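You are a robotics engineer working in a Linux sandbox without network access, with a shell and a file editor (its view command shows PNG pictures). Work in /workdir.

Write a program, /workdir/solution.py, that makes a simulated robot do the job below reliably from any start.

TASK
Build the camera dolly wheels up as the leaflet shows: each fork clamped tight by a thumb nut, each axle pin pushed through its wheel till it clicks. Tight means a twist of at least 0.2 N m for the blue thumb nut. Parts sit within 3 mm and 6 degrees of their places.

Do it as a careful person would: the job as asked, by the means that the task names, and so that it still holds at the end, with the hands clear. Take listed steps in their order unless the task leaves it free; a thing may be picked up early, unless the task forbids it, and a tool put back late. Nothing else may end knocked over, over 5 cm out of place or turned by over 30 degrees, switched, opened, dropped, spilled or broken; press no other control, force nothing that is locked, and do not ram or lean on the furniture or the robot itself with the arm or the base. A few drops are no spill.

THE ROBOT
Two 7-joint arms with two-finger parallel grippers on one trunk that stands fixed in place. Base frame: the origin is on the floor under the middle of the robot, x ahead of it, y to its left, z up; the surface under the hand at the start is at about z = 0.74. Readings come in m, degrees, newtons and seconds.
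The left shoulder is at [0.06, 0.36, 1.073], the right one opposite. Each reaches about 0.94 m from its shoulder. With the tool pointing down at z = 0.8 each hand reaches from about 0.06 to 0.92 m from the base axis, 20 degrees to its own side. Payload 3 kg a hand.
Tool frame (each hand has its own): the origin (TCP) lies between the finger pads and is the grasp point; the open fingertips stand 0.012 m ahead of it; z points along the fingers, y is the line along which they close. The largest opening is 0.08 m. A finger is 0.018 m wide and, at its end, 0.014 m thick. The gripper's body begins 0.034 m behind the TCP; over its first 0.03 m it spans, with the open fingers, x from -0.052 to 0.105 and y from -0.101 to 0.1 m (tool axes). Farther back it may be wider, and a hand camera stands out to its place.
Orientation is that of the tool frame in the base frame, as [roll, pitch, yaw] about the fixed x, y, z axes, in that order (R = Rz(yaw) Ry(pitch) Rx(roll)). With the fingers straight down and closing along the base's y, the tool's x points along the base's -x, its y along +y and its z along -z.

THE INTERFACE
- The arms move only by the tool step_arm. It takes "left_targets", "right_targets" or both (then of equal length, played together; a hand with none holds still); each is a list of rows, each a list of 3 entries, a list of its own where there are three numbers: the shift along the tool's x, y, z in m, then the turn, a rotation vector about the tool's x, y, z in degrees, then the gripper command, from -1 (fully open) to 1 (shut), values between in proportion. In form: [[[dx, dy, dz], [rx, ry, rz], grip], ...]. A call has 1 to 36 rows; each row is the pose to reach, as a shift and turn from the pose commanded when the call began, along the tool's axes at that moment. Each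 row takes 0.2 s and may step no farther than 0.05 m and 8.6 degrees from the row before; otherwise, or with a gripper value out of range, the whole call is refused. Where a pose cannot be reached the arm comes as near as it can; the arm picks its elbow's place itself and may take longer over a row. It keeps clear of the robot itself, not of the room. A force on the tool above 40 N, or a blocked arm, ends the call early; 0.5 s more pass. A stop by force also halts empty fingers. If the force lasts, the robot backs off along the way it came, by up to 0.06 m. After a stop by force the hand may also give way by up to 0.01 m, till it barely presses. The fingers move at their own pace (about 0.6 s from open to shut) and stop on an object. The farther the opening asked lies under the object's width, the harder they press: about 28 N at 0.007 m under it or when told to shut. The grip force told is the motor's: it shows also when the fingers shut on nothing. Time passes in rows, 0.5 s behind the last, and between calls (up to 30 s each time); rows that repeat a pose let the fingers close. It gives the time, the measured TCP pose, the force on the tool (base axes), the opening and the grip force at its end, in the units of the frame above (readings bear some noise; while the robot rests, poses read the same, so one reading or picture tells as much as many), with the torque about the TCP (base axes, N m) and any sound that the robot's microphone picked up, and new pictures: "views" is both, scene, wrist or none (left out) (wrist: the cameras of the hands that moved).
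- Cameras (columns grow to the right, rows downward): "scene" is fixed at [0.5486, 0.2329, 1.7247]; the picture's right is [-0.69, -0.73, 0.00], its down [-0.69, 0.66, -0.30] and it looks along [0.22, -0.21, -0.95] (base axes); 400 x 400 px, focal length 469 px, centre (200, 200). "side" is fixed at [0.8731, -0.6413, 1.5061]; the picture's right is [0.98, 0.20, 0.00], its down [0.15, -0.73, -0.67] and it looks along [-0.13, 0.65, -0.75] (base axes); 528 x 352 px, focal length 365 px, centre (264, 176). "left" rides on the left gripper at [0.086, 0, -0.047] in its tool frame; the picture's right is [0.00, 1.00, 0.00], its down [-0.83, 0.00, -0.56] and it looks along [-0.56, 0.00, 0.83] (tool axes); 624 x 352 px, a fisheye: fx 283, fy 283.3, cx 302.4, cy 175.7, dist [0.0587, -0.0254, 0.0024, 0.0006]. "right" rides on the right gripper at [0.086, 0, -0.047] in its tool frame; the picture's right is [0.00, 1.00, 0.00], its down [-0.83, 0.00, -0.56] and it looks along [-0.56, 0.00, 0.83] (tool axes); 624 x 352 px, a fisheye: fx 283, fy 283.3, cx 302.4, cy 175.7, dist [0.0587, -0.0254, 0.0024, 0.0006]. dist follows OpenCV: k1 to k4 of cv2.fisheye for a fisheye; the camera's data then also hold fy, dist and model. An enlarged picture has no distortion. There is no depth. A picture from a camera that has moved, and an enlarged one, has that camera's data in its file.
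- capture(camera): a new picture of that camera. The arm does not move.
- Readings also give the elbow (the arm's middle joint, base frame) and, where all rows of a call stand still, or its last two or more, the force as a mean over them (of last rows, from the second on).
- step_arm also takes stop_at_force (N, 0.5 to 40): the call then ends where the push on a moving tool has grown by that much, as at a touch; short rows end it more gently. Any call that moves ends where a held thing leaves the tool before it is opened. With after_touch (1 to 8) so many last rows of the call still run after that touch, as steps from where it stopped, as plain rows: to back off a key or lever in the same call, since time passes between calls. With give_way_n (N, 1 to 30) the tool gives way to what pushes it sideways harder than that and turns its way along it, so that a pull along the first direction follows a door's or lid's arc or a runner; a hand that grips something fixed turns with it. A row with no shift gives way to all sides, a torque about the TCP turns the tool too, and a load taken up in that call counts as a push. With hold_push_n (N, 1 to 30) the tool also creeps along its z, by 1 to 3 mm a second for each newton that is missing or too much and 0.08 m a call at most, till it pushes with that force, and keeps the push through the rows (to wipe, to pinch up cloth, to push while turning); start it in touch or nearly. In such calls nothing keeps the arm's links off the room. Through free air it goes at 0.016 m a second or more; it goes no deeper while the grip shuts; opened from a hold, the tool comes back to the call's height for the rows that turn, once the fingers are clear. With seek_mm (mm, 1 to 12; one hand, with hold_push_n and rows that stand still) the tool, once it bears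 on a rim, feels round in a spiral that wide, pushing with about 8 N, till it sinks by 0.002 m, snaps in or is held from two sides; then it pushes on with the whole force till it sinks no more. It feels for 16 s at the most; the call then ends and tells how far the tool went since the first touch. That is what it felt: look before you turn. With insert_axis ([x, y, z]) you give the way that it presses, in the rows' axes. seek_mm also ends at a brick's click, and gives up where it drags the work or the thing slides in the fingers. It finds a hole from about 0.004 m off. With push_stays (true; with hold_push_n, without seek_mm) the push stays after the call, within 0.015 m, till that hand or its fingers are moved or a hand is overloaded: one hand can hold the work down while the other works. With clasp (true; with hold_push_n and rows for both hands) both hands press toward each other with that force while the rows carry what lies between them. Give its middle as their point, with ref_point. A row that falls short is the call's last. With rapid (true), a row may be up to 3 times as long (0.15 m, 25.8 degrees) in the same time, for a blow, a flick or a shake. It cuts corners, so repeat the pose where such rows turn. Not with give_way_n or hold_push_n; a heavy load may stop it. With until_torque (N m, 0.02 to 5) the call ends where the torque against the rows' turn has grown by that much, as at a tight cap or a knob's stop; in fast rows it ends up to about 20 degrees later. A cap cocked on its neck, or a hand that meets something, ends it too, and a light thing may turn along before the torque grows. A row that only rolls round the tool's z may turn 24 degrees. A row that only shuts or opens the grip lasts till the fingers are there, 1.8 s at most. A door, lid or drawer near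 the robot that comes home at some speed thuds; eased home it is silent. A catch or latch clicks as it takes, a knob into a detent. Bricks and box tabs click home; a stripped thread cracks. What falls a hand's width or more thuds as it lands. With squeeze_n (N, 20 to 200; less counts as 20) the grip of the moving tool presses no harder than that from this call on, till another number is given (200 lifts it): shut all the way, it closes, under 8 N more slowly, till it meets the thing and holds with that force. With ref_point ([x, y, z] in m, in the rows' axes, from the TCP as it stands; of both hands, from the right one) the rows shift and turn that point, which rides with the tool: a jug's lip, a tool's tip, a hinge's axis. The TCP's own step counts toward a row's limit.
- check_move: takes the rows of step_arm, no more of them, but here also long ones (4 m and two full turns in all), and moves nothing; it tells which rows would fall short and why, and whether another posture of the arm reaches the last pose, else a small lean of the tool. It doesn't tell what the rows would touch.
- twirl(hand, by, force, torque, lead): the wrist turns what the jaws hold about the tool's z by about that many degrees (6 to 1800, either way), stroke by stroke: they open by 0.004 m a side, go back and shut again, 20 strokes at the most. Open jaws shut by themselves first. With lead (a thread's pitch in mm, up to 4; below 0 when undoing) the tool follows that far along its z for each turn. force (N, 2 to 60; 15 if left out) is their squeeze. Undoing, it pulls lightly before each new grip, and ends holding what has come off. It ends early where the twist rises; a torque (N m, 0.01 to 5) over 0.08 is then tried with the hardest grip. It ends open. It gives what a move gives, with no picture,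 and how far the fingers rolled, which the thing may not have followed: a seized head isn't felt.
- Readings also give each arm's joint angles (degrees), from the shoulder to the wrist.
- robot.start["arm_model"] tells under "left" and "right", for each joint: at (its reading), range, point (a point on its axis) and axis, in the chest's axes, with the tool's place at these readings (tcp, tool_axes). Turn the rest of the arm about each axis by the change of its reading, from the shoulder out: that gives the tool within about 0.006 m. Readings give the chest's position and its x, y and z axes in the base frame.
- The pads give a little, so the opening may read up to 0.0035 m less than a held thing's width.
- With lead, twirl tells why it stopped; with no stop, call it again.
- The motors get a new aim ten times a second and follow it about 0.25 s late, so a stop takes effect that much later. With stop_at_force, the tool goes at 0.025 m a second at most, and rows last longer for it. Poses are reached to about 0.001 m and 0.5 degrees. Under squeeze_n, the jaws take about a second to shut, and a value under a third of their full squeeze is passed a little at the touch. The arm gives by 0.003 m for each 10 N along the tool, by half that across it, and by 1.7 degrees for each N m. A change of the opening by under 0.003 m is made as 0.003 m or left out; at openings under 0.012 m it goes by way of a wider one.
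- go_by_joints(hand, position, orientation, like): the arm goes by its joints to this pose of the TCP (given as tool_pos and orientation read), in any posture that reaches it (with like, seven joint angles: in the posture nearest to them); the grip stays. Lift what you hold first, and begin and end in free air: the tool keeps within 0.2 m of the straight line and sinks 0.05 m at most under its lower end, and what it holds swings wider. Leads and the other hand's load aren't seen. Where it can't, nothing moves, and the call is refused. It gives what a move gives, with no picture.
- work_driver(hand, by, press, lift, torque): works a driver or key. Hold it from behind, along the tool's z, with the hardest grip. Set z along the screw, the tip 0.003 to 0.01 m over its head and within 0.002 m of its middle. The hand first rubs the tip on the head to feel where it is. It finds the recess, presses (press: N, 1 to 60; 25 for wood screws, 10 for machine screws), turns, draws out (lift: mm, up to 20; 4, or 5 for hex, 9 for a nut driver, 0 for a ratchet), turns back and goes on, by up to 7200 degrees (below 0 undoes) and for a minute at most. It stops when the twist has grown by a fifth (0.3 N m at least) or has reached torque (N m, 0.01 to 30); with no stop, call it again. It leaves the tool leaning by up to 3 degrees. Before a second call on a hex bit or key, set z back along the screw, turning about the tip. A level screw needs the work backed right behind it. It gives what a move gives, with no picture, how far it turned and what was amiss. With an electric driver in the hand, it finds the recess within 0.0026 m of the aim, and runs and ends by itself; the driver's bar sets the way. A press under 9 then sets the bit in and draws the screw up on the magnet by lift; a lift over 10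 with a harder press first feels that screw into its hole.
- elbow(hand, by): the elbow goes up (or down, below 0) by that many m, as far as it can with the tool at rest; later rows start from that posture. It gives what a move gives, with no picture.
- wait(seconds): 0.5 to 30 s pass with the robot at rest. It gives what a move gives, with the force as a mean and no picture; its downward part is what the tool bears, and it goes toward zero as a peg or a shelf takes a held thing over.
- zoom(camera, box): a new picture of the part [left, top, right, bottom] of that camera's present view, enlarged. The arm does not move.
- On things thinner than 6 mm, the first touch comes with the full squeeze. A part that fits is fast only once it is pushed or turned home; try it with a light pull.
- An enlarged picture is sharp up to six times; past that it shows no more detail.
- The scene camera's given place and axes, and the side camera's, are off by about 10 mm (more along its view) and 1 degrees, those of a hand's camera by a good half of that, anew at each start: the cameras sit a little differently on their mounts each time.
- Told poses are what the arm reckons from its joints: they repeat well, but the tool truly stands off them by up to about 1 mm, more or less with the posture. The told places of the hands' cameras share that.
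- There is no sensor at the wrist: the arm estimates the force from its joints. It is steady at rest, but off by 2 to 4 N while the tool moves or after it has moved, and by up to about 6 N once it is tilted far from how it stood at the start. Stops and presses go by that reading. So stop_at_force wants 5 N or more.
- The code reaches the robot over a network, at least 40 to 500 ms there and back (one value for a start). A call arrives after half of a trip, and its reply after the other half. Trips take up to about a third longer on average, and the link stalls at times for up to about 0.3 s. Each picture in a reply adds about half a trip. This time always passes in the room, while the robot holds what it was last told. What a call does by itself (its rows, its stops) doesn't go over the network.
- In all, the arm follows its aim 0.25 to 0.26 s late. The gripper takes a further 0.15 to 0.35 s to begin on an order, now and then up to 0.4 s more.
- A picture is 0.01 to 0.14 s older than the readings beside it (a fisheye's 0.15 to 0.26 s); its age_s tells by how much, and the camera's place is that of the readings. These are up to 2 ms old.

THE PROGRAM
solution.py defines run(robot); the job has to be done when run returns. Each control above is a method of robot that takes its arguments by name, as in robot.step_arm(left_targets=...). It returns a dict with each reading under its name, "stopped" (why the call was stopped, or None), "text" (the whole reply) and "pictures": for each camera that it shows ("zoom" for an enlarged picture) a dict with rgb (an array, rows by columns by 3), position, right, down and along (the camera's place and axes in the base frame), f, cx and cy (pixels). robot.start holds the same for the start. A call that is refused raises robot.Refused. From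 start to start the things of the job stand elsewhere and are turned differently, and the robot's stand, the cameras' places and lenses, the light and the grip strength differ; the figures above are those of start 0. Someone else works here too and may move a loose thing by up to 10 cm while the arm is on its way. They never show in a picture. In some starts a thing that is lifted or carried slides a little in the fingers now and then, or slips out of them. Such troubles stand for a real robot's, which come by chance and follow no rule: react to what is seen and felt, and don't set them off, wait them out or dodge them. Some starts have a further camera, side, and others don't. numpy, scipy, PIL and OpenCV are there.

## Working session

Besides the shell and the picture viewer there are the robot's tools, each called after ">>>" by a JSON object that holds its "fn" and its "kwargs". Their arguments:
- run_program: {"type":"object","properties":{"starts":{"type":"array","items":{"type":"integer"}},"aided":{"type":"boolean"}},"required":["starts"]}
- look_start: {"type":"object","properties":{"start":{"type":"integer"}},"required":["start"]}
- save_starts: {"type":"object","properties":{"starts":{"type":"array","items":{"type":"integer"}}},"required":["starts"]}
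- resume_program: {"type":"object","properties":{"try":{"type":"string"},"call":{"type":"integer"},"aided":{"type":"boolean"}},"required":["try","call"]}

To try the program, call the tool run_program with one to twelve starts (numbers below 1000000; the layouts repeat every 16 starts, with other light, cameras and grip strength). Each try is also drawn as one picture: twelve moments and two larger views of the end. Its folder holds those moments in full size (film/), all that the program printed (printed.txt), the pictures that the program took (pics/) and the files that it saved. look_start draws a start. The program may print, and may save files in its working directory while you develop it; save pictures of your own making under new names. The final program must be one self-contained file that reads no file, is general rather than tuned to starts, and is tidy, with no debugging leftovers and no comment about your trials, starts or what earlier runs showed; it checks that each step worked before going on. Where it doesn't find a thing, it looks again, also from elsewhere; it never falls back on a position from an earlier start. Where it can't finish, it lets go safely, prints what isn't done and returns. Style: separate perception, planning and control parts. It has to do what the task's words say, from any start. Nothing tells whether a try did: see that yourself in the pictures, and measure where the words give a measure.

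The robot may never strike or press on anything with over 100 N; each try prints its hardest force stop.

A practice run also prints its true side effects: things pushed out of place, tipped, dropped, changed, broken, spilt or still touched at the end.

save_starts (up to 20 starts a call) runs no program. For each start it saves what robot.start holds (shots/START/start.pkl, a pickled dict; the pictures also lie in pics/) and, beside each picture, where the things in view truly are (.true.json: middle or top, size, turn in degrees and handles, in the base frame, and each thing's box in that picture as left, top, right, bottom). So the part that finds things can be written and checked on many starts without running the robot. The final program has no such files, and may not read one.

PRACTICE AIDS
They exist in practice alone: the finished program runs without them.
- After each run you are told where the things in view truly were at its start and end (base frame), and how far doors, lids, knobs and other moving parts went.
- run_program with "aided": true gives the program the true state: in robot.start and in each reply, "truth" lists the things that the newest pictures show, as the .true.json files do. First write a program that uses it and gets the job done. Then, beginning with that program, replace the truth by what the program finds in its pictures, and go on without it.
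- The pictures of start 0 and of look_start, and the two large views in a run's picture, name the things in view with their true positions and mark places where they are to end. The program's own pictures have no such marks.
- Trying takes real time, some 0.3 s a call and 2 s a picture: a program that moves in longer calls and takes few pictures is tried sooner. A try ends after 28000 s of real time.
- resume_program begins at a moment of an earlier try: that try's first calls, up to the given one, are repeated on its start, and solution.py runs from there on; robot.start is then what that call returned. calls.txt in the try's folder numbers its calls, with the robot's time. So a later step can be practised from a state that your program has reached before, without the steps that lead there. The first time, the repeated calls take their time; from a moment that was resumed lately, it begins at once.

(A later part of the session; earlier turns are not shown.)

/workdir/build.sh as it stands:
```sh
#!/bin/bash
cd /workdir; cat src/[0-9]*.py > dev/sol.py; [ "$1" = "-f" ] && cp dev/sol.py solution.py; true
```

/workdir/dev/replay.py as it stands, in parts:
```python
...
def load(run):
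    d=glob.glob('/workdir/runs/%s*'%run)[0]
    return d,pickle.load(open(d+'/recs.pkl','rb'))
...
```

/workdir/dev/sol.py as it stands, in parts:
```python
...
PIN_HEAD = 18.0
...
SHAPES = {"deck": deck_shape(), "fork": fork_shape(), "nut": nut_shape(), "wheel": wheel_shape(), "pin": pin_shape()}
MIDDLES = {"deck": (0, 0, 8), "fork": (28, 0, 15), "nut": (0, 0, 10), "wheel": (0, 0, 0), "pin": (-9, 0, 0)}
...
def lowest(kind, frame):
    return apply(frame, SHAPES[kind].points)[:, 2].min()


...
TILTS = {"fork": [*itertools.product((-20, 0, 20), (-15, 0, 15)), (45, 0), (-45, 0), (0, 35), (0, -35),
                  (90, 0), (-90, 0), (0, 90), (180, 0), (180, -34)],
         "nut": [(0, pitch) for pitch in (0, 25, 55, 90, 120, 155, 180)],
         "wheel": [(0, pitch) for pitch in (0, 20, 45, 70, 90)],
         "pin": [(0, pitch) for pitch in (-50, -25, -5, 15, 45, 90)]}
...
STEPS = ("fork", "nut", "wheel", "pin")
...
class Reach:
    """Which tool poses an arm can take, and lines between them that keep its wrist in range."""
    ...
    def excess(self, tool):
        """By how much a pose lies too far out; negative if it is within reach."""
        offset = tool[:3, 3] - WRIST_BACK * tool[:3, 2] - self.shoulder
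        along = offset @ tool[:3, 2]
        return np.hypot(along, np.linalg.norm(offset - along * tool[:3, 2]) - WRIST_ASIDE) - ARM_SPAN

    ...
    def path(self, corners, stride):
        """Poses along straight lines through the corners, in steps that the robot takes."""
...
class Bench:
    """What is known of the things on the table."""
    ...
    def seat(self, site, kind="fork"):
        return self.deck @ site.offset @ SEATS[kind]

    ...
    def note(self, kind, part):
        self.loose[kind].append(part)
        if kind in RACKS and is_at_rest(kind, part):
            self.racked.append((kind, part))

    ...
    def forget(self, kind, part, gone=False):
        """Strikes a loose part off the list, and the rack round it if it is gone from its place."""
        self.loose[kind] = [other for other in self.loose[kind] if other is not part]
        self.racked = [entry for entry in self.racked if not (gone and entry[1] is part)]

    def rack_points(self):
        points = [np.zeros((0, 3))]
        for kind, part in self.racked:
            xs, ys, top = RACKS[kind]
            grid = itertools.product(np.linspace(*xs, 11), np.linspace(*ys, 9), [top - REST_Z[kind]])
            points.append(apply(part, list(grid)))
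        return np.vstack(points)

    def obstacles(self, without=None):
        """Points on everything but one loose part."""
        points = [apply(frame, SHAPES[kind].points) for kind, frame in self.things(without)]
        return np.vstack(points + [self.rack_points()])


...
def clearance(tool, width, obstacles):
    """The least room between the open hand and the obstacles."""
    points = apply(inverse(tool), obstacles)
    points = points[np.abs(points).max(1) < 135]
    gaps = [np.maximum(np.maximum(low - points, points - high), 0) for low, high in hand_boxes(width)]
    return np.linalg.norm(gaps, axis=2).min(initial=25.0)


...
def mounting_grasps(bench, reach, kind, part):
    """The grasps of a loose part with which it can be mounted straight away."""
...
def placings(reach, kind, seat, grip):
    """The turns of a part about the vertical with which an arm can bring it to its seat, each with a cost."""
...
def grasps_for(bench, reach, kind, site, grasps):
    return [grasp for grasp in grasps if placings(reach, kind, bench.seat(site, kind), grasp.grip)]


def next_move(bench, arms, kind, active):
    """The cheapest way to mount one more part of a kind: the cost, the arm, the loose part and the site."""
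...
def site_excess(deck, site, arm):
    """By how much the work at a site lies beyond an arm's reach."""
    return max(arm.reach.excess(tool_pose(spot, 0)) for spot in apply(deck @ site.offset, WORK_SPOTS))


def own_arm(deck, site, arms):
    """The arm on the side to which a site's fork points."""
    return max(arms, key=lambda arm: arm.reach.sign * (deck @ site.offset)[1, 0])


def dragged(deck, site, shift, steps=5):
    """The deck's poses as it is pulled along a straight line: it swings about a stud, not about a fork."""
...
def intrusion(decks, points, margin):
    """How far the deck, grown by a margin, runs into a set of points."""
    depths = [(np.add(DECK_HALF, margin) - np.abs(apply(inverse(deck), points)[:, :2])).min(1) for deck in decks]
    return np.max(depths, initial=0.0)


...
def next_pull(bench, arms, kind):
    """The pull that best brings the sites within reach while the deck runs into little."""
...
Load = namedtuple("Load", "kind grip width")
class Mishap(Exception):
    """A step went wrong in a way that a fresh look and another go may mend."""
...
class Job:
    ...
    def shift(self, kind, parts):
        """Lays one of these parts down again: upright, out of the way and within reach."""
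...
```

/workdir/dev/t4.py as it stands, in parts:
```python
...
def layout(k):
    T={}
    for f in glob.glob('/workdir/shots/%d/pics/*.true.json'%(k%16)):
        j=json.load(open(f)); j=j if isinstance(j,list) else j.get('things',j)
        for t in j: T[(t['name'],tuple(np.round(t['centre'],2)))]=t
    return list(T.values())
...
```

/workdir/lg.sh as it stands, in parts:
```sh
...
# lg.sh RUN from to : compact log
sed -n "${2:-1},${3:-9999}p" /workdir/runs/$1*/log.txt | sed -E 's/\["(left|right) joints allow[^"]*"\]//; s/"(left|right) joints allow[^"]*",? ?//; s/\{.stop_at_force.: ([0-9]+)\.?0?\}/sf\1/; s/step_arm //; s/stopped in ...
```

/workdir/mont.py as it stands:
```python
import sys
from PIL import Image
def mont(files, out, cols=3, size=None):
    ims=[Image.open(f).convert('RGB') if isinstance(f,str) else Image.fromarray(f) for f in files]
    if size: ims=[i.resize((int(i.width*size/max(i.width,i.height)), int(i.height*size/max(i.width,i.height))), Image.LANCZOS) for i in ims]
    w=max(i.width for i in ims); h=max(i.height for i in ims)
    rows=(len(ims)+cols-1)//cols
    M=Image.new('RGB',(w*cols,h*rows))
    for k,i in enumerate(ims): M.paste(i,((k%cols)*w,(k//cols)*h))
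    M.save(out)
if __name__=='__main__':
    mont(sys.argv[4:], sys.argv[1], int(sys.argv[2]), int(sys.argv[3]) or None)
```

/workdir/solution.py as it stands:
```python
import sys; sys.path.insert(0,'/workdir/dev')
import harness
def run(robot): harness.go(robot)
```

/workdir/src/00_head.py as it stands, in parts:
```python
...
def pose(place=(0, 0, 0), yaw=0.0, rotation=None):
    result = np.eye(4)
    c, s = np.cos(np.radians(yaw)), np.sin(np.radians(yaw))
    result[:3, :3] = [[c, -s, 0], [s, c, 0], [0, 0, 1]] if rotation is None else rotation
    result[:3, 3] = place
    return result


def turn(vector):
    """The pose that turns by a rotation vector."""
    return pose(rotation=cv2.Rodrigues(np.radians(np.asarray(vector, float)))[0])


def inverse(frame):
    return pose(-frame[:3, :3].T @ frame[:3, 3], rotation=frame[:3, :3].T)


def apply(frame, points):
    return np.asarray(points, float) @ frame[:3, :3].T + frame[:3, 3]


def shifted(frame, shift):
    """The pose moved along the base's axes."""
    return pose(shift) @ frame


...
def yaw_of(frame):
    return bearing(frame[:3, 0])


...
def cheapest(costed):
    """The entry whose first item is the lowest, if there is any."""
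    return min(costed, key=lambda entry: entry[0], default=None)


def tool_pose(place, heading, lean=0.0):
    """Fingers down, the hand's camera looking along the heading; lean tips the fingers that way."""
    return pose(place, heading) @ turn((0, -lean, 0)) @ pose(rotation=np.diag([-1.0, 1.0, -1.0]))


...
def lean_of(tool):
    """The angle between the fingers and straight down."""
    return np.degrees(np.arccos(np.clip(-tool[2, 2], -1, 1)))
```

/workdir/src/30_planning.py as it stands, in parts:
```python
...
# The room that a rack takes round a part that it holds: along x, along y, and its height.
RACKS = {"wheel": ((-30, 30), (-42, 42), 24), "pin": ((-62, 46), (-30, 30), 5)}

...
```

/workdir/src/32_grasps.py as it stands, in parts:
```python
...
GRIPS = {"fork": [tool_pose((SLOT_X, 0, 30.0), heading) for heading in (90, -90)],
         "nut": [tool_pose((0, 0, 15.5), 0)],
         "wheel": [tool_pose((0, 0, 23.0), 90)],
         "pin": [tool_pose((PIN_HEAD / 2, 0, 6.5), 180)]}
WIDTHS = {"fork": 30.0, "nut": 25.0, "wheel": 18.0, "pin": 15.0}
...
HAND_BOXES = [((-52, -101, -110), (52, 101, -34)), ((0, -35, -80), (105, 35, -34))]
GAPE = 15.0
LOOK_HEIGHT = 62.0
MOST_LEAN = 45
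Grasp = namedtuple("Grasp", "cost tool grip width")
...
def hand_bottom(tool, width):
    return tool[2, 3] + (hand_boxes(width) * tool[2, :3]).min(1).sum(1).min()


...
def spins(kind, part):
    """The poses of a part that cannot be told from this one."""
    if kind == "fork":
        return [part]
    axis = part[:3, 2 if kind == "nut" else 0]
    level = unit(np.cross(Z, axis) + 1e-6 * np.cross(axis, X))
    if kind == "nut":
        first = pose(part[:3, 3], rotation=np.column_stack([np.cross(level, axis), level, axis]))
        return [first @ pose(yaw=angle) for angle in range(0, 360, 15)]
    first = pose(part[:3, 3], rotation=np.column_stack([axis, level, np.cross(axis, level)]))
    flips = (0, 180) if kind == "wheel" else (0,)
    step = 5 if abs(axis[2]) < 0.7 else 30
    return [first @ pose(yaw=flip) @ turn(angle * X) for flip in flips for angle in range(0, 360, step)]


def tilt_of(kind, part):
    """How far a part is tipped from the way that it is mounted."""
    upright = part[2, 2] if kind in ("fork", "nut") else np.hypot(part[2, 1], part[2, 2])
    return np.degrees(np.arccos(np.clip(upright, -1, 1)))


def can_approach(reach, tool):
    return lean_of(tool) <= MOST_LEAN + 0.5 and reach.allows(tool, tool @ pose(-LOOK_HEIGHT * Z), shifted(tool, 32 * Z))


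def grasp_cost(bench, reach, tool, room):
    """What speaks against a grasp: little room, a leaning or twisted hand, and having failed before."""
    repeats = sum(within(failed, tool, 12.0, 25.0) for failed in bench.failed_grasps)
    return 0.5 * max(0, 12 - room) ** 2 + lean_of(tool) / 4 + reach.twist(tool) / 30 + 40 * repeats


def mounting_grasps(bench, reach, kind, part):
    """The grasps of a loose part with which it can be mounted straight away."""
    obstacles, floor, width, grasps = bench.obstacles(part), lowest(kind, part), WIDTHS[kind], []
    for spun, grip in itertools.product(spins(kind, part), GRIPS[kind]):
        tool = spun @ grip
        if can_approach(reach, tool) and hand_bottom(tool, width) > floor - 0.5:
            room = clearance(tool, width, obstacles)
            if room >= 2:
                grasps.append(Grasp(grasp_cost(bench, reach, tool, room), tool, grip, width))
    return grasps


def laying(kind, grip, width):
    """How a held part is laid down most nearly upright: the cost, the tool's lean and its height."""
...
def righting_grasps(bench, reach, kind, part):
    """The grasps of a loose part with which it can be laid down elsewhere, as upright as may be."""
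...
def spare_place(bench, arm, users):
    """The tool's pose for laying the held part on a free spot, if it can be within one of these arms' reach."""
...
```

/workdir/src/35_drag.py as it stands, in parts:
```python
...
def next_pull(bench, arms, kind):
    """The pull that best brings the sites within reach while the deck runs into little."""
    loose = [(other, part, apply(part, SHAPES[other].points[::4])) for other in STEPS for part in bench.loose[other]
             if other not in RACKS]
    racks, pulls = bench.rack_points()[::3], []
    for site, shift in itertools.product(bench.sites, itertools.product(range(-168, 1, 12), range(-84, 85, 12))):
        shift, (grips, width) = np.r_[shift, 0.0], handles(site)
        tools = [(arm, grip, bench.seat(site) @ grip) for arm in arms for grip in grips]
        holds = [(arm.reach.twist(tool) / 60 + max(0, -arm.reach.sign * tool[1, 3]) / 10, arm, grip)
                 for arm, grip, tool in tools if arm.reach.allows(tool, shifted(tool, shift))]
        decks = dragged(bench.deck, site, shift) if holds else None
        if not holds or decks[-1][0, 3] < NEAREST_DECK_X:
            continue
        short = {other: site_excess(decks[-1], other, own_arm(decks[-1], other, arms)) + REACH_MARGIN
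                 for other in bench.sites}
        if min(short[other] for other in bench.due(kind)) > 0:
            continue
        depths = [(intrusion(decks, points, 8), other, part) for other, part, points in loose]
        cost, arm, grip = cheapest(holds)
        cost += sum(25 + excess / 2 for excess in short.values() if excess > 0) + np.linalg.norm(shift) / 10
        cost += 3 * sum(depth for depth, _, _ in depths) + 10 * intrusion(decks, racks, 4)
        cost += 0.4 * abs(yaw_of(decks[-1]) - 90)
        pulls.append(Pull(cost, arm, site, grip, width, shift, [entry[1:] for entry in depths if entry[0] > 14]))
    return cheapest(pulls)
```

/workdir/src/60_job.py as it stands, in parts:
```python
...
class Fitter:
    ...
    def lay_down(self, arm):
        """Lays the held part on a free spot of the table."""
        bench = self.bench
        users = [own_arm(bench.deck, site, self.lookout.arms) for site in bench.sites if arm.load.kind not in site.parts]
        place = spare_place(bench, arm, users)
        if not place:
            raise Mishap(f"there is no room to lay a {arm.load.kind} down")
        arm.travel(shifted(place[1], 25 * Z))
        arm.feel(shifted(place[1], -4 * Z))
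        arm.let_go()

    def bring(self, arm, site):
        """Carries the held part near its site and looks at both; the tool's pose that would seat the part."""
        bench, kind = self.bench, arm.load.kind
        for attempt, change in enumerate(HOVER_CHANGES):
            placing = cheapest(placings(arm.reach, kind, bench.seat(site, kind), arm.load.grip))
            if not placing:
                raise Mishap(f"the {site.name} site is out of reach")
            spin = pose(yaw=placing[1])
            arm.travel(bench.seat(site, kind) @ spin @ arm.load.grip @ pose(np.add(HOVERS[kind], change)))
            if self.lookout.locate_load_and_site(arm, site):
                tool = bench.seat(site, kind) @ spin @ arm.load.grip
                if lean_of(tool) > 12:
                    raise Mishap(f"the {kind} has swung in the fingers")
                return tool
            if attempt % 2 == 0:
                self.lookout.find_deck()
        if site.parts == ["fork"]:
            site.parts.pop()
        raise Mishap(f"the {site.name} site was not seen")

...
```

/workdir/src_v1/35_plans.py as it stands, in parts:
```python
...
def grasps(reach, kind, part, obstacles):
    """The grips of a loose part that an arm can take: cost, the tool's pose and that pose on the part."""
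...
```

```bash
cd /workdir && cat > dev/dry.py <<'EOF'
"""Kinematic dry run of the planner on the 16 layouts."""
from t4 import *
class A:
    def __init__(s,side): s.side=side; s.reach=Reach(1 if side=='left' else -1); s.load=None; s.tool=tool_pose((650,0,850),0)
def bench_of(k):
    T=layout(k); b=Bench(); get=lambda n:[t for t in T if n in t['name']]
    C=lambda t:1000*np.array(t['centre'])
    d=get('deck')[0]; b.deck=pose((*C(d)[:2],740),d['yaw']+180)
    for t in get('fork'): b.note('fork',pose((*C(t)[:2],740),t['yaw'])@pose((-28,0,0)))
    for t in get('nut'): b.note('nut',pose((*C(t)[:2],740)))
    W=get('dolly wheel')
    for t in W: b.note('wheel',pose((*C(t)[:2],771),t['yaw']-90))
    for sign in(1,-1):
        y=[t['yaw']-90 for t in W if C(t)[1]*sign>0][0]; y=y if np.sin(np.radians(y))*sign>0 else y+180
        P=[C(t) for t in get('pin') if C(t)[1]*sign>0]
        if len(P)==1: P.append(P[0]+42*np.array([np.cos(np.radians(y+90)),np.sin(np.radians(y+90)),0]))
        for p in P: b.note('pin',pose((*p[:2],755.5),y)@pose((9,0,0)))
    return b
def dry(k,verbose=False):
    b=bench_of(k); arms=[A('left'),A('right')]; act=arms[1]; out=[]; t0=time.time(); worst=99
    for _ in range(24):
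        kind=next(filter(b.due,STEPS),None)
        if not kind: break
        m=next_move(b,arms,kind,act)
        if m:
            c,act,part,site=m
            g=cheapest(grasps_for(b,act.reach,kind,site,mounting_grasps(b,act.reach,kind,part)))
            room=clearance(g.tool,g.width,b.obstacles(part))
            own=own_arm(b.deck,site,arms) is act
            out.append('%s%s%s%s(r%d%s)'%(kind[0],act.side[0].upper(),site.name[0],'' if own else '!X',room,',l%d'%lean_of(g.tool) if lean_of(g.tool)>1 else ''))
            b.forget(kind,part); site.parts.append(kind)
        elif all(site_excess(b.deck,s,own_arm(b.deck,s,arms))>-3 for s in b.due(kind)):
            p=next_pull(b,arms,kind)
            if not p: out.append('NOPULL'); break
            decks=dragged(b.deck,p.site,p.shift)
            dep=max([intrusion(decks,apply(f,SHAPES[o].points),0) for o in('fork','nut') for f in b.loose[o]])
            b.deck=decks[-1]
            out.append('\n    PULL %s %s %s c%d -> %s/%d hit %d rack %d ex %s %s\n   '%(p.arm.side,p.site.name,p.shift[:2],p.cost,b.deck[:2,3].round(),yaw_of(b.deck),dep,intrusion(decks,b.rack_points(),0),[int(site_excess(b.deck,s,own_arm(b.deck,s,arms))) for s in b.sites],'WAY' if p.in_the_way else ''))
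        else: out.append('SHIFT'); break
    print(k,'%.0fs'%(time.time()-t0),' '.join(out))
if __name__=='__main__':
    for k in (list(map(int,sys.argv[1:])) or range(16)): dry(k)
EOF
cd /workdir && python3 dev/dry.py
```

```text
0 4s fRn(r23) fLn(r24) fRf(r22) 
    PULL left near left [-144.    0.] c16 -> [680. -29.]/90 hit 0 rack 0 ex [-128, -155, -25, -47] 
    fLf(r15) nLn(r21) nLf(r15) nRn(r25) nRf(r25) wRn(r6,l5) wRf(r15,l15) wLn(r7,l10) wLf(r14,l20) pLn(r4) pRn(r4) SHIFT
1 5s fLn(r17) fRn(r16) 
    PULL left near left [-84. -60.] c31 -> [693. -55.]/111 hit 0 rack 0 ex [-100, -133, -27, -16] 
    fRf(r15) fLf(r20) nLn(r25) nLf(r12) nRn(r25) nRf(r17) wRn(r7,l20) wRf(r14,l20) wLn(r7) wLf(r17,l5) pLn(r3) pRn(r4) SHIFT
2 3s fRn(r25) fLn(r14) 
    PULL left near left [-108.  -12.] c17 -> [684. -16.]/104 hit 0 rack 0 ex [-131, -139, -44, -23] 
    fLf(r15) fRf(r15) nRn(r25) nRf(r25) nLn(r25) SHIFT
3 4s fLn(r25) fRn(r14) 
    PULL right near right [-120.   12.] c15 -> [685. -26.]/85 hit 0 rack 0 ex [-124, -151, -16, -47] 
    fRf(r13) fLf(r15) nLn(r25) nRn(r24) nRf(r25) nLf(r8) wLn(r7,l25) wLf(r12,l30) wRn(r7) wRf(r17,l5) pRn(r4) pLn(r4) SHIFT
4 4s fRn(r20) fLn(r15) 
    PULL right near left [-120.   36.] c65 -> [697. -25.]/95 hit 2 rack 0 ex [-116, -136, -17, -24] 
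    fLf(r15) fRf(r15) nRn(r14) nRf(r20) nLn(r13) nLf(r25) wLn(r7,l10) wLf(r17,l5) wRn(r7,l10) wRf(r16,l10) pRn(r4) pLn(r4) SHIFT
5 4s fLn(r22) fRn(r23) 
    PULL left near left [-108.  -60.] c24 -> [679. -41.]/104 hit 0 rack 0 ex [-121, -153, -38, -36] 
    fLf(r16) fRf(r3) nRn(r25) nRf(r24) nLn(r17) nLf(r25) wLn(r6,l15) wLf(r15,l15) wRn(r7) wRf(r16,l10) pRn(r4) pLn(r4) SHIFT
6 5s fLn(r25) fRn(r16) 
    PULL right near right [-168.   24.] c31 -> [683. -32.]/88 hit 0 rack 0 ex [-124, -154, -18, -47] 
    fRf(r15) fLf(r15) nLn(r25) nLf(r11) nRn(r25) nRf(r25) wRn(r6,l5) wRf(r17,l5) wLn(r6,l10) wLf(r17,l5) pLn(r4) pRn(r4) SHIFT
7 2s fLn(r14) fRn(r25) 
    PULL left near left [-108.  -36.] c18 -> [694. -40.]/104 hit 0 rack 0 ex [-110, -140, -24, -23] 
    fRf(r15) fLf(r15) nLn(r25) nLf(r11) nRn(r11) SHIFT
8 2s fLn(r23) fRn(r14) 
    PULL left near left [-120.  -84.] c54 -> [712. -52.]/98 hit 0 rack 0 ex [-89, -132, 2, -16] 
    fRf(r8) fLf(r16) nLn(r20) nRn(r12) SHIFT
9 3s fLn(r22) fRn(r25) 
    PULL right near right [-120.    0.] c13 -> [690. -15.]/89 hit 0 rack 0 ex [-126, -140, -20, -34] 
    fLf(r15) fRf(r25) nRn(r25) nRf(r20) nLn(r25) nLf(r20) wLn(r7,l5) wLf(r17,l5) wRn(r7) wRf(r16,l10) pRn(r4) pLn(r4) SHIFT
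10 5s fRn(r25) fRn!X(r22) 
    PULL right near left [-96.  12.] c15 -> [695. -46.]/102 hit 0 rack 0 ex [-107, -143, -18, -26] 
    fLf(r18) fRf(r20) nRn(r14) nRf(r25) nLn(r25) nLf(r25) wLn(r7,l30) wLf(r12,l30) wRn(r7,l5) wRf(r17,l5) pRn(r4) pLn(r4) SHIFT
11 4s fLn(r23) fRn(r18) 
    PULL left near left [-72. -12.] c11 -> [695. -33.]/98 hit 0 rack 0 ex [-113, -139, -19, -25] 
    fLf(r15) fRf(r15) nRn(r25) nRf(r15) nLn(r25) nLf(r25) wLn(r7,l30) wLf(r13,l25) wRn(r6,l10) wRf(r16,l10) pRn(r4) pLn(r4) SHIFT
12 4s fRn(r14) fLn(r15) 
    PULL right near left [-96.  48.] c58 -> [716. -18.]/104 hit 0 rack 0 ex [-103, -111, -15, 5] 
    fLf(r15) fRf(r15) nRn(r11) nLn(r25) nLf(r12) 
    PULL right near right [-24.   0.] c8 -> [692. -18.]/104 hit 0 rack 0 ex [-124, -133, -36, -16] 
    nRf(r25) wRn(r7,l10) wRf(r15,l15) wLn(r7,l5) wLf(r17,l5) pLn(r4) pRn(r4) SHIFT
13 3s fLn(r14) fRn(r14) 
    PULL left near left [-72. -60.] c39 -> [703. -53.]/107 hit 0 rack 0 ex [-95, -134, -15, -16] 
    fRf(r15) fLf(r15) nLn(r25) nLf(r19) nRn(r25) nRf(r13) wRn(r7,l10) wRf(r16,l10) wLn(r6,l25) wLf(r10,l40) pLn(r4) pRn(r4) SHIFT
14 5s fLn(r25) fRn(r20) 
    PULL left near left [-120.  -24.] c45 -> [695. -18.]/94 hit 0 rack 0 ex [-121, -136, -20, -25] 
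    fLf(r15) fRf(r15) nRn(r18) nRf(r25) nLn(r25) nLf(r25) wLn(r7,l10) wLf(r17,l5) wRn(r7,l5) wRf(r17,l5) pRn(r4) pLn(r4) SHIFT
15 4s fLn(r25) fRn(r25) 
    PULL right near right [-108.  -24.] c13 -> [676. -42.]/87 hit 0 rack 0 ex [-123, -165, -17, -59] 
    fRf(r10) fLf(r18) nLn(r25) nLf(r15) nRn(r17) nRf(r25) wRn(r7,l5) wRf(r16,l10) wLn(r6,l15) wLf(r13,l25) pLn(r3) pRn(r4) SHIFT
```

```bash
cd /workdir && cat > /tmp/t.py <<'EOF'
import sys; sys.path.insert(0,'/workdir/dev')
from dry import *
b=bench_of(0); b.deck=pose((680,-29,740),90); arms=[A('left'),A('right')]
for p in b.loose['pin']:
    print(p[:3,3],yaw_of(p),[[(round(g.cost),round(clearance(g.tool,15,b.obstacles(p)),1),round(lean_of(g.tool))) for g in mounting_grasps(b,a.reach,'pin',p)] for a in arms], [round(a.reach.excess(p@GRIPS['pin'][0])) for a in arms])
for s in b.sites: print(s.name,[placings(a.reach,'pin',b.seat(s,'pin'),GRIPS['pin'][0]) for a in arms])
EOF
python3 /tmp/t.py
```

```text
[770.91 229.02 755.5 ] 117.0 [[(46, np.float64(2.7), 5)], []] [-65, 141]
[808.91 247.02 755.5 ] 117.0 [[], []] [-31, 181]
[ 778.09 -366.02  755.5 ] -63.0 [[], [(49, np.float64(2.7), 5)]] [244, -60]
[ 815.51 -346.95  755.5 ] -63.0 [[], []] [258, -23]
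near left [[(np.float64(65.09523119190482), 0)], []]
near right [[], [(np.float64(70.16490176414999), 0)]]
far left [[(np.float64(69.07549825507886), 0)], []]
far right [[], [(np.float64(73.45548339288194), 0)]]
```

```bash
cd /workdir && python3 mont.py m1.png 3 520 runs/016_start16/ov/067.png runs/016_start16/ov/077.png runs/016_start16/ov/001.png; grep -n "relocate .* pin" runs/016_start16/log.txt
```

```text
775:1060.7 #484 relocate 73 pin 0.91 [ 0.7 -1.5 -0.1  0.  -0.  -0.2] at [ 777.9 -366.5  755.4] -61.7 col 1.00
816:1110.7 #511 relocate 77 pin 0.93 [ 0.3  0.3 -0.  -0.  -0.  -0.2] at [770.4 230.4 755.5] 115.3 col 1.00
855:1156.5 #536 relocate 81 pin 0.92 [ 0.4  0.4 -0.   0.  -0.  -0.3] at [808.2 248.3 755.5] 115.3 col 0.78
```

View /workdir/m1.png

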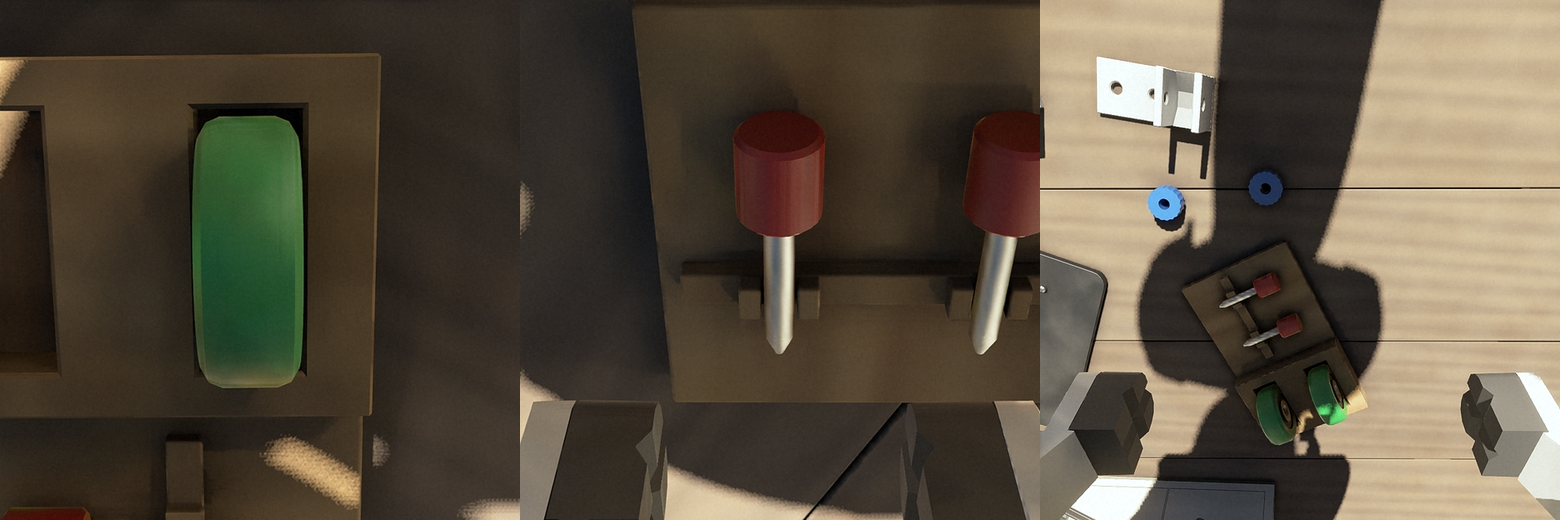

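```bash
cd /workdir && cat > dev/sub.py <<'EOF'
def sub(f,a,b):
    f='/workdir/src/'+f if not f.startswith('/') else f
    s=open(f).read(); assert s.count(a)==1,(f,a,s.count(a)); open(f,'w').write(s.replace(a,b))
EOF
python3 - <<'EOF'
import sys; sys.path.insert(0,'dev')
from sub import sub
sub('30_planning.py','"wheel": ((-30, 30), (-42, 42), 24)','"wheel": ((-28, 28), (-34, 34), 22)')
sub('32_grasps.py','"nut": [tool_pose((0, 0, 15.5), 0)],','"nut": [tool_pose((0, 0, z), 0) for z in (16.0, 18.5)],')
sub('35_drag.py','''        cost += 0.4 * abs(yaw_of(decks[-1]) - 90)
''','''        cost += 0.3 * sum(intrusion(decks[-1:], points, 45) for _, _, points in loose)
        cost += 0.4 * abs(yaw_of(decks[-1]) - 90)
''')
sub('60_job.py','''        bench = self.bench
        users = [own_arm(bench.deck, site, self.lookout.arms) for site in bench.sites if arm.load.kind not in site.parts]
        place = spare_place(bench, arm, users)
        if not place:
            raise Mishap(f"there is no room to lay a {arm.load.kind} down")
''','''        bench, kind = self.bench, arm.load.kind
        users = [own_arm(bench.deck, site, self.lookout.arms) for site in bench.sites if kind not in site.parts]
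        place = spare_place(bench, arm, users or [arm])
        if not place:
            raise Mishap(f"there is no room to lay a {kind} down")
''')
EOF
./build.sh; python3 dev/dry.py
```

```text
0 4s fRn(r23) fLn(r24) fRf(r22) 
    PULL left near left [-144.  -24.] c18 -> [682. -50.]/93 hit 0 rack 0 ex [-115, -161, -17, -49] 
    fLf(r21) nLn(r21) nLf(r12) nRn(r25) nRf(r18) wRn(r6,l5) wRf(r17,l15) wLn(r7,l10) wLf(r16,l20) pLn(r4) pLf(r4) pRn(r4) pRf(r4)
1 5s fLn(r17) fRn(r16) 
    PULL left near left [-84. -60.] c49 -> [693. -55.]/111 hit 0 rack 0 ex [-100, -133, -27, -16] 
    fRf(r15) fLf(r20) nLn(r25) nLf(r12) nRn(r25) nRf(r9) wRn(r7,l20) wRf(r16,l20) wLn(r7) wLf(r19,l5) pLn(r3) pLf(r4) pRn(r4) pRf(r4)
2 6s fRn(r25) fLn(r14) 
    PULL left near left [-96. -24.] c39 -> [696. -27.]/105 hit 0 rack 0 ex [-115, -132, -29, -15] 
    fLf(r15) fRf(r15) nRn(r25) nRf(r25) nLn(r25) nLf(r12) wLn(r6,l10) wLf(r18,l10) wRn(r7,l25) wRf(r15,l25) pRn(r4) pLn(r4) pLf(r4) pRf(r2,l5)
3 6s fLn(r25) fRn(r14) 
    PULL right near right [-120.   12.] c33 -> [685. -26.]/85 hit 0 rack 0 ex [-124, -151, -16, -47] 
    fRf(r13) fLf(r15) nLn(r25) nRn(r25) nRf(r25) nLf(r9) wLn(r7,l25) wLf(r14,l30) wRn(r7) wRf(r19,l5) pRn(r4) pRf(r4) pLn(r4) SHIFT
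4 9s fRn(r20) fLn(r15) 
    PULL right near right [-84.  72.] c84 -> [737. -23.]/66 hit 0 rack 0 ex [-65, -103, 53, -24] 
    fRf(r18) 
    PULL left near left [-84. -36.] c63 -> [672. -46.]/83 hit 5 rack 0 ex [-124, -171, -15, -68] 
    fLf(r15) nLn(r13) nLf(r25) nRn(r14) nRf(r20) wRn(r7,l10) wRf(r18,l10) wLn(r7,l10) wLf(r19,l5) pLn(r4) pLf(r4) pRn(r4) pRf(r4)
5 6s fLn(r22) fRn(r23) 
    PULL left near left [-108.  -60.] c42 -> [679. -41.]/104 hit 0 rack 0 ex [-121, -153, -38, -36] 
    fLf(r16) fRf(r3) nRn(r25) nRf(r24) nLn(r17) nLf(r25) wLn(r6,l15) wLf(r17,l15) wRn(r7) wRf(r18,l10) pRn(r4) pLn(r4) pLf(r4) pRf(r4)
6 7s fLn(r25) fRn(r16) 
    PULL right near right [-168.   24.] c52 -> [683. -32.]/88 hit 0 rack 0 ex [-124, -154, -18, -47] 
    fRf(r15) fLf(r15) nLn(r25) nLf(r12) nRn(r25) nRf(r25) wRn(r6,l5) wRf(r19,l5) wLn(r6,l10) wLf(r19,l5) pLn(r4) pLf(r4) pRn(r4) pRf(r4)
7 7s fLn(r14) fRn(r25) 
    PULL left near left [-108.  -36.] c41 -> [694. -40.]/104 hit 0 rack 0 ex [-110, -140, -24, -23] 
    fRf(r15) fLf(r15) nLn(r25) nLf(r12) nRn(r11) nRf(r4) wRn(r6,l5) wRf(r18,l10) wLn(r7,l25) wLf(r7,l30) pLn(r4) pRn(r4) pRf(r4) SHIFT
8 9s fLn(r23) fRn(r14) 
    PULL left near left [-120.  -84.] c78 -> [712. -52.]/98 hit 0 rack 0 ex [-89, -132, 2, -16] 
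    fRf(r8) fLf(r16) nLn(r20) nRn(r12) nRf(r4) 
    PULL right far right [-24.   0.] c6 -> [688. -52.]/98 hit 0 rack 0 ex [-109, -154, -18, -39] 
    nLf(r25) wLn(r7,l5) wLf(r18,l10) wRn(r7) wRf(r19) pRn(r4) pRf(r4) pLn(r4) pLf(r4)
9 6s fLn(r22) fRn(r25) 
    PULL right near right [-120.  -12.] c22 -> [689. -26.]/90 hit 0 rack 0 ex [-122, -146, -18, -37] 
    fLf(r15) fRf(r17) nRn(r25) nRf(r18) nLn(r25) nLf(r20) wLn(r7,l5) wLf(r19,l5) wRn(r7) wRf(r18,l10) pRn(r4) pRf(r4) pLn(r4) pLf(r4)
10 6s fRn(r25) fRn!X(r22) 
    PULL right near left [-108.  -48.] c22 -> [688. -93.]/112 hit 0 rack 0 ex [-82, -141, -15, -25] 
    fLf(r18) fRf(r25) nRn(r14) nRf(r15) nLn(r25) nLf(r25) wLn(r7,l30) wLf(r14,l30) wRn(r7,l5) wRf(r19,l5) pRn(r4) pRf(r4) pLn(r4) SHIFT
11 5s fLn(r23) fRn(r18) 
    PULL left near left [-72. -12.] c31 -> [695. -33.]/98 hit 0 rack 0 ex [-113, -139, -19, -25] 
    fLf(r15) fRf(r15) nRn(r25) nRf(r15) nLn(r25) nLf(r25) wLn(r7,l30) wLf(r15,l25) wRn(r6,l10) wRf(r18,l10) pRn(r4) pRf(r4) pLn(r4) pLf(r2,l5)
12 8s fRn(r14) fLn(r15) 
    PULL right near right [-120.   84.] c77 -> [716.  -9.]/77 hit 0 rack 0 ex [-100, -116, 14, -22] 
    fRf(r16) 
    PULL left near left [-60. -84.] c36 -> [675. -73.]/97 hit 0 rack 0 ex [-108, -175, -17, -60] 
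    fLf(r25) nLn(r25) nLf(r14) nRn(r13) nRf(r13) wRn(r7,l10) wRf(r17,l15) wLn(r7,l5) wLf(r19,l5) pLn(r4) pLf(r4) pRn(r4) pRf(r4)
13 5s fLn(r14) fRn(r14) 
    PULL left near left [-72. -60.] c58 -> [703. -53.]/107 hit 0 rack 0 ex [-95, -134, -15, -16] 
    fRf(r15) fLf(r15) nLn(r25) nLf(r19) nRn(r25) nRf(r13) wRn(r7,l10) wRf(r18,l10) wLn(r6,l25) wLf(r11,l40) pLn(r4) pRn(r4) pRf(r4) pLf(r2,l5)
14 6s fLn(r25) fRn(r20) 
    PULL left near left [-120.  -24.] c69 -> [695. -18.]/94 hit 0 rack 0 ex [-121, -136, -20, -25] 
    fLf(r15) fRf(r15) nRn(r11) nRf(r25) nLn(r25) nLf(r25) wLn(r7,l10) wLf(r19,l5) wRn(r7,l5) wRf(r19,l5) pRn(r4) pRf(r4) pLn(r4) pLf(r4)
15 6s fLn(r25) fRn(r25) 
    PULL right near right [-108.  -24.] c23 -> [676. -42.]/87 hit 0 rack 0 ex [-123, -165, -17, -59] 
    fRf(r10) fLf(r18) nLn(r25) nLf(r15) nRn(r17) nRf(r25) wRn(r7,l5) wRf(r18,l10) wLn(r6,l15) wLf(r15,l25) pLn(r3) pLf(r4) pRn(r4) pRf(r4)
```

```bash
cd /workdir && python3 - <<'EOF'
import sys; sys.path.insert(0,'dev')
from sub import sub
sub('30_planning.py','(-30, 30), 5)}','(-30, 30), 0)}')
sub('32_grasps.py','"pin": [tool_pose((PIN_HEAD / 2, 0, 6.5), 180)]}','"pin": [tool_pose((PIN_HEAD / 2, 0, z), 180) for z in (6.5, 8.0)]}')
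sub('32_grasps.py','GAPE = 15.0','GAPE = 13.0')
sub('32_grasps.py','''    flips = (0, 180) if kind == "wheel" else (0,)
    step = 5 if abs(axis[2]) < 0.7 else 30
    return [first @ pose(yaw=flip) @ turn(angle * X) for flip in flips for angle in range(0, 360, step)]
''','''    flips, step = ((0, 180), 5) if kind == "wheel" else ((0,), 2.5)
    angles = np.arange(-MOST_LEAN, MOST_LEAN + 1, step) if abs(axis[2]) < 0.3 else range(0, 360, 15)
    return [first @ pose(yaw=flip) @ turn(angle * X) for flip in flips for angle in angles]
''')
sub('32_grasps.py','''    for spun, grip in itertools.product(spins(kind, part), GRIPS[kind]):
        tool = spun @ grip
        if can_approach(reach, tool) and hand_bottom(tool, width) > floor - 0.5:
            room = clearance(tool, width, obstacles)
            if room >= 2:
                grasps.append(Grasp(grasp_cost(bench, reach, tool, room), tool, grip, width))
''','''    for spun, grip in itertools.product(spins(kind, part), GRIPS[kind]):
        tool, shallow = spun @ grip, grip[2, 3] - GRIPS[kind][0][2, 3]
        if can_approach(reach, tool) and hand_bottom(tool, width) > floor - 0.8:
            room = clearance(tool, width, obstacles)
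            if room >= 2:
                grasps.append(Grasp(grasp_cost(bench, reach, tool, room) + 8 * shallow, tool, grip, width))
''')
sub('32_grasps.py',"return 0.5 * max(0, 12 - room) ** 2 + lean_of(tool) / 4","return 0.5 * max(0, 10 - room) ** 2 + lean_of(tool) / 2")
EOF
./build.sh; python3 dev/dry.py | grep -o "^[0-9]* \|wL.*\|wR.*\|SHIFT" | tr '\n' ' ' | sed 's/ \([0-9]\+\) /\n\1 /g'
```

```text
0      wRn(r7,l5) wRf(r17,l15) wLn(r7,l10) wLf(r16,l20) pLn(r5) pLf(r5) pRn(r5) pRf(r5)
1      wLn(r8) wLf(r19,l5) wRn(r8,l20) wRf(r16,l20) pRn(r5) pRf(r5) pLn(r4) pLf(r7,l2)
2      wLn(r7,l10) wLf(r18,l10) wRn(r8,l25) wRf(r15,l25) pRn(r5) pRf(r7,l5) pLn(r5) pLf(r9)
3      wRn(r8) wRf(r19,l5) wLn(r8,l25) wLf(r7,l30) pLn(r5) pRn(r5) pRf(r5) pLf(r6,l7)
4          wRn(r7,l10) wRf(r18,l10) wLn(r7,l5) wLf(r18,l10) pLn(r5) pLf(r5) pRn(r5) pRf(r5)
5      wLn(r7,l15) wLf(r17,l15) wRn(r8) wRf(r18,l10) pRn(r5) pLn(r6) pLf(r5) pRf(r5)
6      wRn(r7,l5) wRf(r19,l5) wLn(r6,l5) wLf(r18,l10) pLn(r5) pLf(r6,l2) pRn(r5) pRf(r9)
7      wRn(r7,l5) wRf(r18,l10) wLn(r8,l25) wLf(r7,l30) pLn(r6) pRn(r5) pRf(r6) SHIFT
8          wLn(r8,l5) wLf(r18,l10) wRn(r7) wRf(r19) pRn(r5) pRf(r6,l2) pLn(r5) pLf(r9)
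9      wLn(r7,l5) wLf(r19,l5) wRn(r8) wRf(r18,l10) pRn(r5) pRf(r5) pLn(r5) pLf(r6,l2)
10      wRn(r8,l5) wRf(r19,l5) wLn(r8,l30) wLf(r7,l30) pLn(r5) pRn(r5) pRf(r6,l2) pLf(r7,l5)
11      wLn(r7,l25) wRn(r7,l10) wRf(r18,l10) wLf(r9,l30) pLn(r5) pLf(r6,l2) pRn(r5) pRf(r9)
12          wRn(r7,l10) wRf(r17,l15) wLn(r8,l5) wLf(r19,l5) pLn(r5) pLf(r6) pRn(r5) pRf(r9)
13      wRn(r8,l10) wRf(r18,l10) wLn(r7,l25) wLf(r11,l40) pLn(r5) pLf(r6,l5) pRn(r5) pRf(r9)
14      wLn(r8,l5) wLf(r18,l10) wRn(r8,l5) wRf(r19,l5) pRn(r5) pRf(r6,l2) pLn(r5) pLf(r7,l2)
15      wRn(r7,l5) wRf(r18,l10) wLn(r7,l15) wLf(r15,l25) pLn(r4) pLf(r5) pRn(r5) pRf(r9) 
```

```bash
cd /workdir && python3 - <<'EOF'
import sys; sys.path.insert(0,'dev')
from sub import sub
sub('32_grasps.py','floor - 0.8:','floor - 1.2:')
sub('32_grasps.py','+ 8 * shallow','+ 12 * shallow')
EOF
./build.sh; python3 dev/dry.py 7 3 10 13| grep -o "^[0-9]* \|pL.*\|pR.*\|SHIFT"; cat > /tmp/t.py <<'EOF'
import sys; sys.path.insert(0,'/workdir/dev')
from dry import *
b=bench_of(7); b.deck=pose((680,-29,740),90); a=A('left')
p=max((p for p in b.loose['pin'] if p[1,3]>0),key=lambda p:p[0,3]); print(p[:3,3],yaw_of(p))
for ang in np.arange(-15,15.1,2.5):
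    t=p@turn(ang*X)@GRIPS['pin'][1]
    print(ang,[round(a.reach.excess(x),1) for x in(t,t@pose(-62*Z),shifted(t,32*Z))],round(hand_bottom(t,15)-lowest('pin',p),1),round(clearance(t,15,b.obstacles(p)),1),round(a.reach.roll(t)))
# righting plans
b=bench_of(0); b.deck=pose((680,-29,740),90)
for kind in STEPS:
  for roll,pitch in TILTS[kind]:
    if kind=='fork' and max(abs(roll),abs(pitch))<30: continue
    res=[]; t0=time.time()
    for yaw in(0,70,160,250):
        t=pose(yaw=yaw)@turn(pitch*Y)@turn(roll*X)@pose(np.negative(MIDDLES[kind])); part=pose((620,380,740-lowest(kind,t)))@t
        m=cheapest(mounting_grasps(b,a.reach,kind,part))
        if m: res.append('direct l%d'%lean_of(m.tool)); continue
        g=cheapest(righting_grasps(b,a.reach,kind,part))
        if not g: res.append('NONE'); continue
        c,lean,h=laying(kind,g.grip,g.width); tool=tool_pose((0,0,h),0,lean); q=tool@inverse(g.grip)
        a.load=Load(kind,g.grip,g.width); a.tool=g.tool; sp=spare_place(b,a,[a])
        res.append('w%d l%d->%d tilt%d drop%.0f room%.0f %s'%(g.width,lean_of(g.tool),lean,tilt_of(kind,q),lowest(kind,q)-740,clearance(g.tool,g.width,apply(part,SHAPES[kind].points)),'' if sp else 'NOSPOT'))
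    print(kind,roll,pitch,'%.1fs'%((time.time()-t0)/4),' | '.join(res))
EOF
python3 /tmp/t.py
```

```text
7 
 
 
pLn(r6) pRn(r5) pRf(r6) pLf(r6,l10)
3 
 
 
pLn(r5) pRn(r5) pRf(r5) pLf(r6,l7)
10 
 
 
pLn(r5) pRn(r5) pRf(r6,l2) pLf(r7,l5)
13 
 
 
pLn(r5) pLf(r6,l5) pRn(r5) pRf(r9)
[856.37 230.34 755.5 ] 68.0
-15.0 [np.float64(-20.5), np.float64(-44.9), np.float64(-25.9)] -3.3 0.0 -58
-12.5 [np.float64(-13.7), np.float64(-35.1), np.float64(-18.9)] -2.1 0.4 -58
-10.0 [np.float64(-6.6), np.float64(-25.0), np.float64(-11.4)] -1.0 1.6 -58
-7.5 [np.float64(0.9), np.float64(-14.4), np.float64(-3.7)] 0.2 3.2 -58
-5.0 [np.float64(8.7), np.float64(-3.5), np.float64(4.4)] 1.5 4.8 -58
-2.5 [np.float64(16.8), np.float64(7.6), np.float64(12.7)] 2.7 4.3 -58
0.0 [np.float64(25.1), np.float64(19.0), np.float64(21.3)] 3.9 1.5 -58
2.5 [np.float64(33.8), np.float64(30.7), np.float64(30.2)] 2.7 0.0 -58
5.0 [np.float64(42.6), np.float64(42.5), np.float64(39.2)] 1.5 0.0 -58
7.5 [np.float64(51.7), np.float64(54.5), np.float64(48.4)] 0.2 0.0 -58
10.0 [np.float64(61.0), np.float64(66.6), np.float64(57.8)] -1.0 0.0 -58
12.5 [np.float64(70.4), np.float64(78.8), np.float64(67.3)] -2.1 0.0 -58
15.0 [np.float64(79.9), np.float64(91.1), np.float64(77.0)] -3.3 0.0 -58
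fork 45 0 0.1s direct l45 | direct l45 | direct l45 | w30 l5->-40 tilt0 drop0 room6 
fork -45 0 0.3s w30 l5->-40 tilt0 drop0 room6  | w30 l5->-40 tilt0 drop0 room6  | direct l45 | direct l45
fork 0 35 0.0s direct l35 | direct l35 | direct l35 | direct l35
fork 0 -35 0.0s direct l35 | direct l35 | direct l35 | direct l35
fork 90 0 0.6s w30 l45->35 tilt10 drop1 room6  | w30 l45->35 tilt10 drop1 room6  | w30 l25->-45 tilt20 drop0 room6  | w30 l25->-45 tilt20 drop0 room6 
fork -90 0 0.6s w30 l25->-45 tilt20 drop0 room6  | w30 l25->-45 tilt20 drop0 room6  | w30 l25->-45 tilt20 drop0 room6  | w30 l45->35 tilt10 drop1 room6 
fork 0 90 0.7s w38 l35->-40 tilt15 drop0 room6  | w38 l35->-40 tilt15 drop0 room6  | w38 l35->-40 tilt15 drop0 room6  | w38 l35->-40 tilt15 drop0 room6 
fork 180 0 1.1s w38 l35->-45 tilt99 drop0 room6  | w38 l45->45 tilt90 drop0 room6  | w38 l45->45 tilt90 drop0 room6  | w38 l45->45 tilt90 drop0 room6 
fork 180 -34 0.7s w38 l5->-45 tilt95 drop0 room5  | w38 l5->-45 tilt95 drop0 room5  | w38 l5->-45 tilt95 drop0 room5  | w38 l5->-45 tilt95 drop0 room5 
nut 0 0 0.1s direct l0 | direct l0 | direct l0 | direct l0
nut 0 25 0.0s direct l25 | direct l25 | direct l25 | direct l25
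nut 0 55 1.1s w25 l13->-45 tilt4 drop1 room5  | w25 l13->-45 tilt4 drop1 room5  | w25 l13->-45 tilt4 drop1 room5  | w25 l13->-45 tilt4 drop1 room5 
nut 0 90 0.8s w25 l25->-45 tilt20 drop3 room6  | w25 l25->-45 tilt20 drop3 room6  | w25 l25->-45 tilt20 drop3 room6  | w25 l25->-45 tilt20 drop3 room6 
nut 0 120 1.1s w25 l25->-45 tilt50 drop2 room6  | w25 l25->-45 tilt50 drop2 room6  | w25 l25->-45 tilt50 drop2 room6  | w25 l25->-45 tilt50 drop2 room6 
nut 0 155 1.1s w25 l25->-45 tilt85 drop1 room6  | w25 l25->-45 tilt85 drop1 room6  | w25 l25->-45 tilt85 drop1 room6  | w25 l25->-45 tilt85 drop1 room6 
nut 0 180 2.5s w25 l25->-45 tilt109 drop0 room6  | w25 l25->-45 tilt109 drop0 room6  | w25 l25->-45 tilt109 drop0 room6  | w25 l25->-45 tilt109 drop0 room6 
wheel 0 0 0.1s direct l0 | direct l0 | direct l0 | direct l0
wheel 0 20 0.0s direct l20 | direct l20 | direct l20 | direct l20
wheel 0 45 1.8s w50 l15->30 tilt0 drop0 room6  | w50 l5->-40 tilt0 drop0 room6  | w50 l5->-40 tilt0 drop0 room6  | w50 l5->-40 tilt0 drop0 room6 
wheel 0 70 3.3s w50 l25->-45 tilt0 drop0 room6  | w50 l25->-45 tilt0 drop0 room6  | w50 l25->-45 tilt0 drop0 room6  | w50 l25->-45 tilt0 drop0 room6 
wheel 0 90 5.6s w50 l25->-45 tilt20 drop0 room6  | w50 l25->-45 tilt20 drop-0 room6  | w50 l25->-45 tilt20 drop-0 room6  | w50 l25->-45 tilt20 drop0 room6 
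pin 0 -50 1.5s w15 l5->-25 tilt20 drop0 room6  | w15 l5->-25 tilt20 drop0 room6  | w15 l5->25 tilt20 drop0 room6  | w15 l5->25 tilt20 drop0 room6 
pin 0 -25 0.0s direct l25 | direct l25 | direct l25 | direct l25
pin 0 -5 0.1s direct l5 | direct l5 | direct l5 | direct l5
pin 0 15 0.1s direct l15 | direct l15 | direct l15 | direct l15
pin 0 45 1.1s w15 l18->25 tilt5 drop0 room4  | w15 l5->-40 tilt0 drop6 room6  | w15 l5->-40 tilt0 drop6 room6  | w15 l5->-40 tilt0 drop6 room6 
pin 0 90 3.0s w15 l45->25 tilt20 drop3 room6  | w15 l45->25 tilt20 drop3 room6  | w15 l45->25 tilt20 drop3 room6  | w15 l45->25 tilt20 drop3 room6 
```

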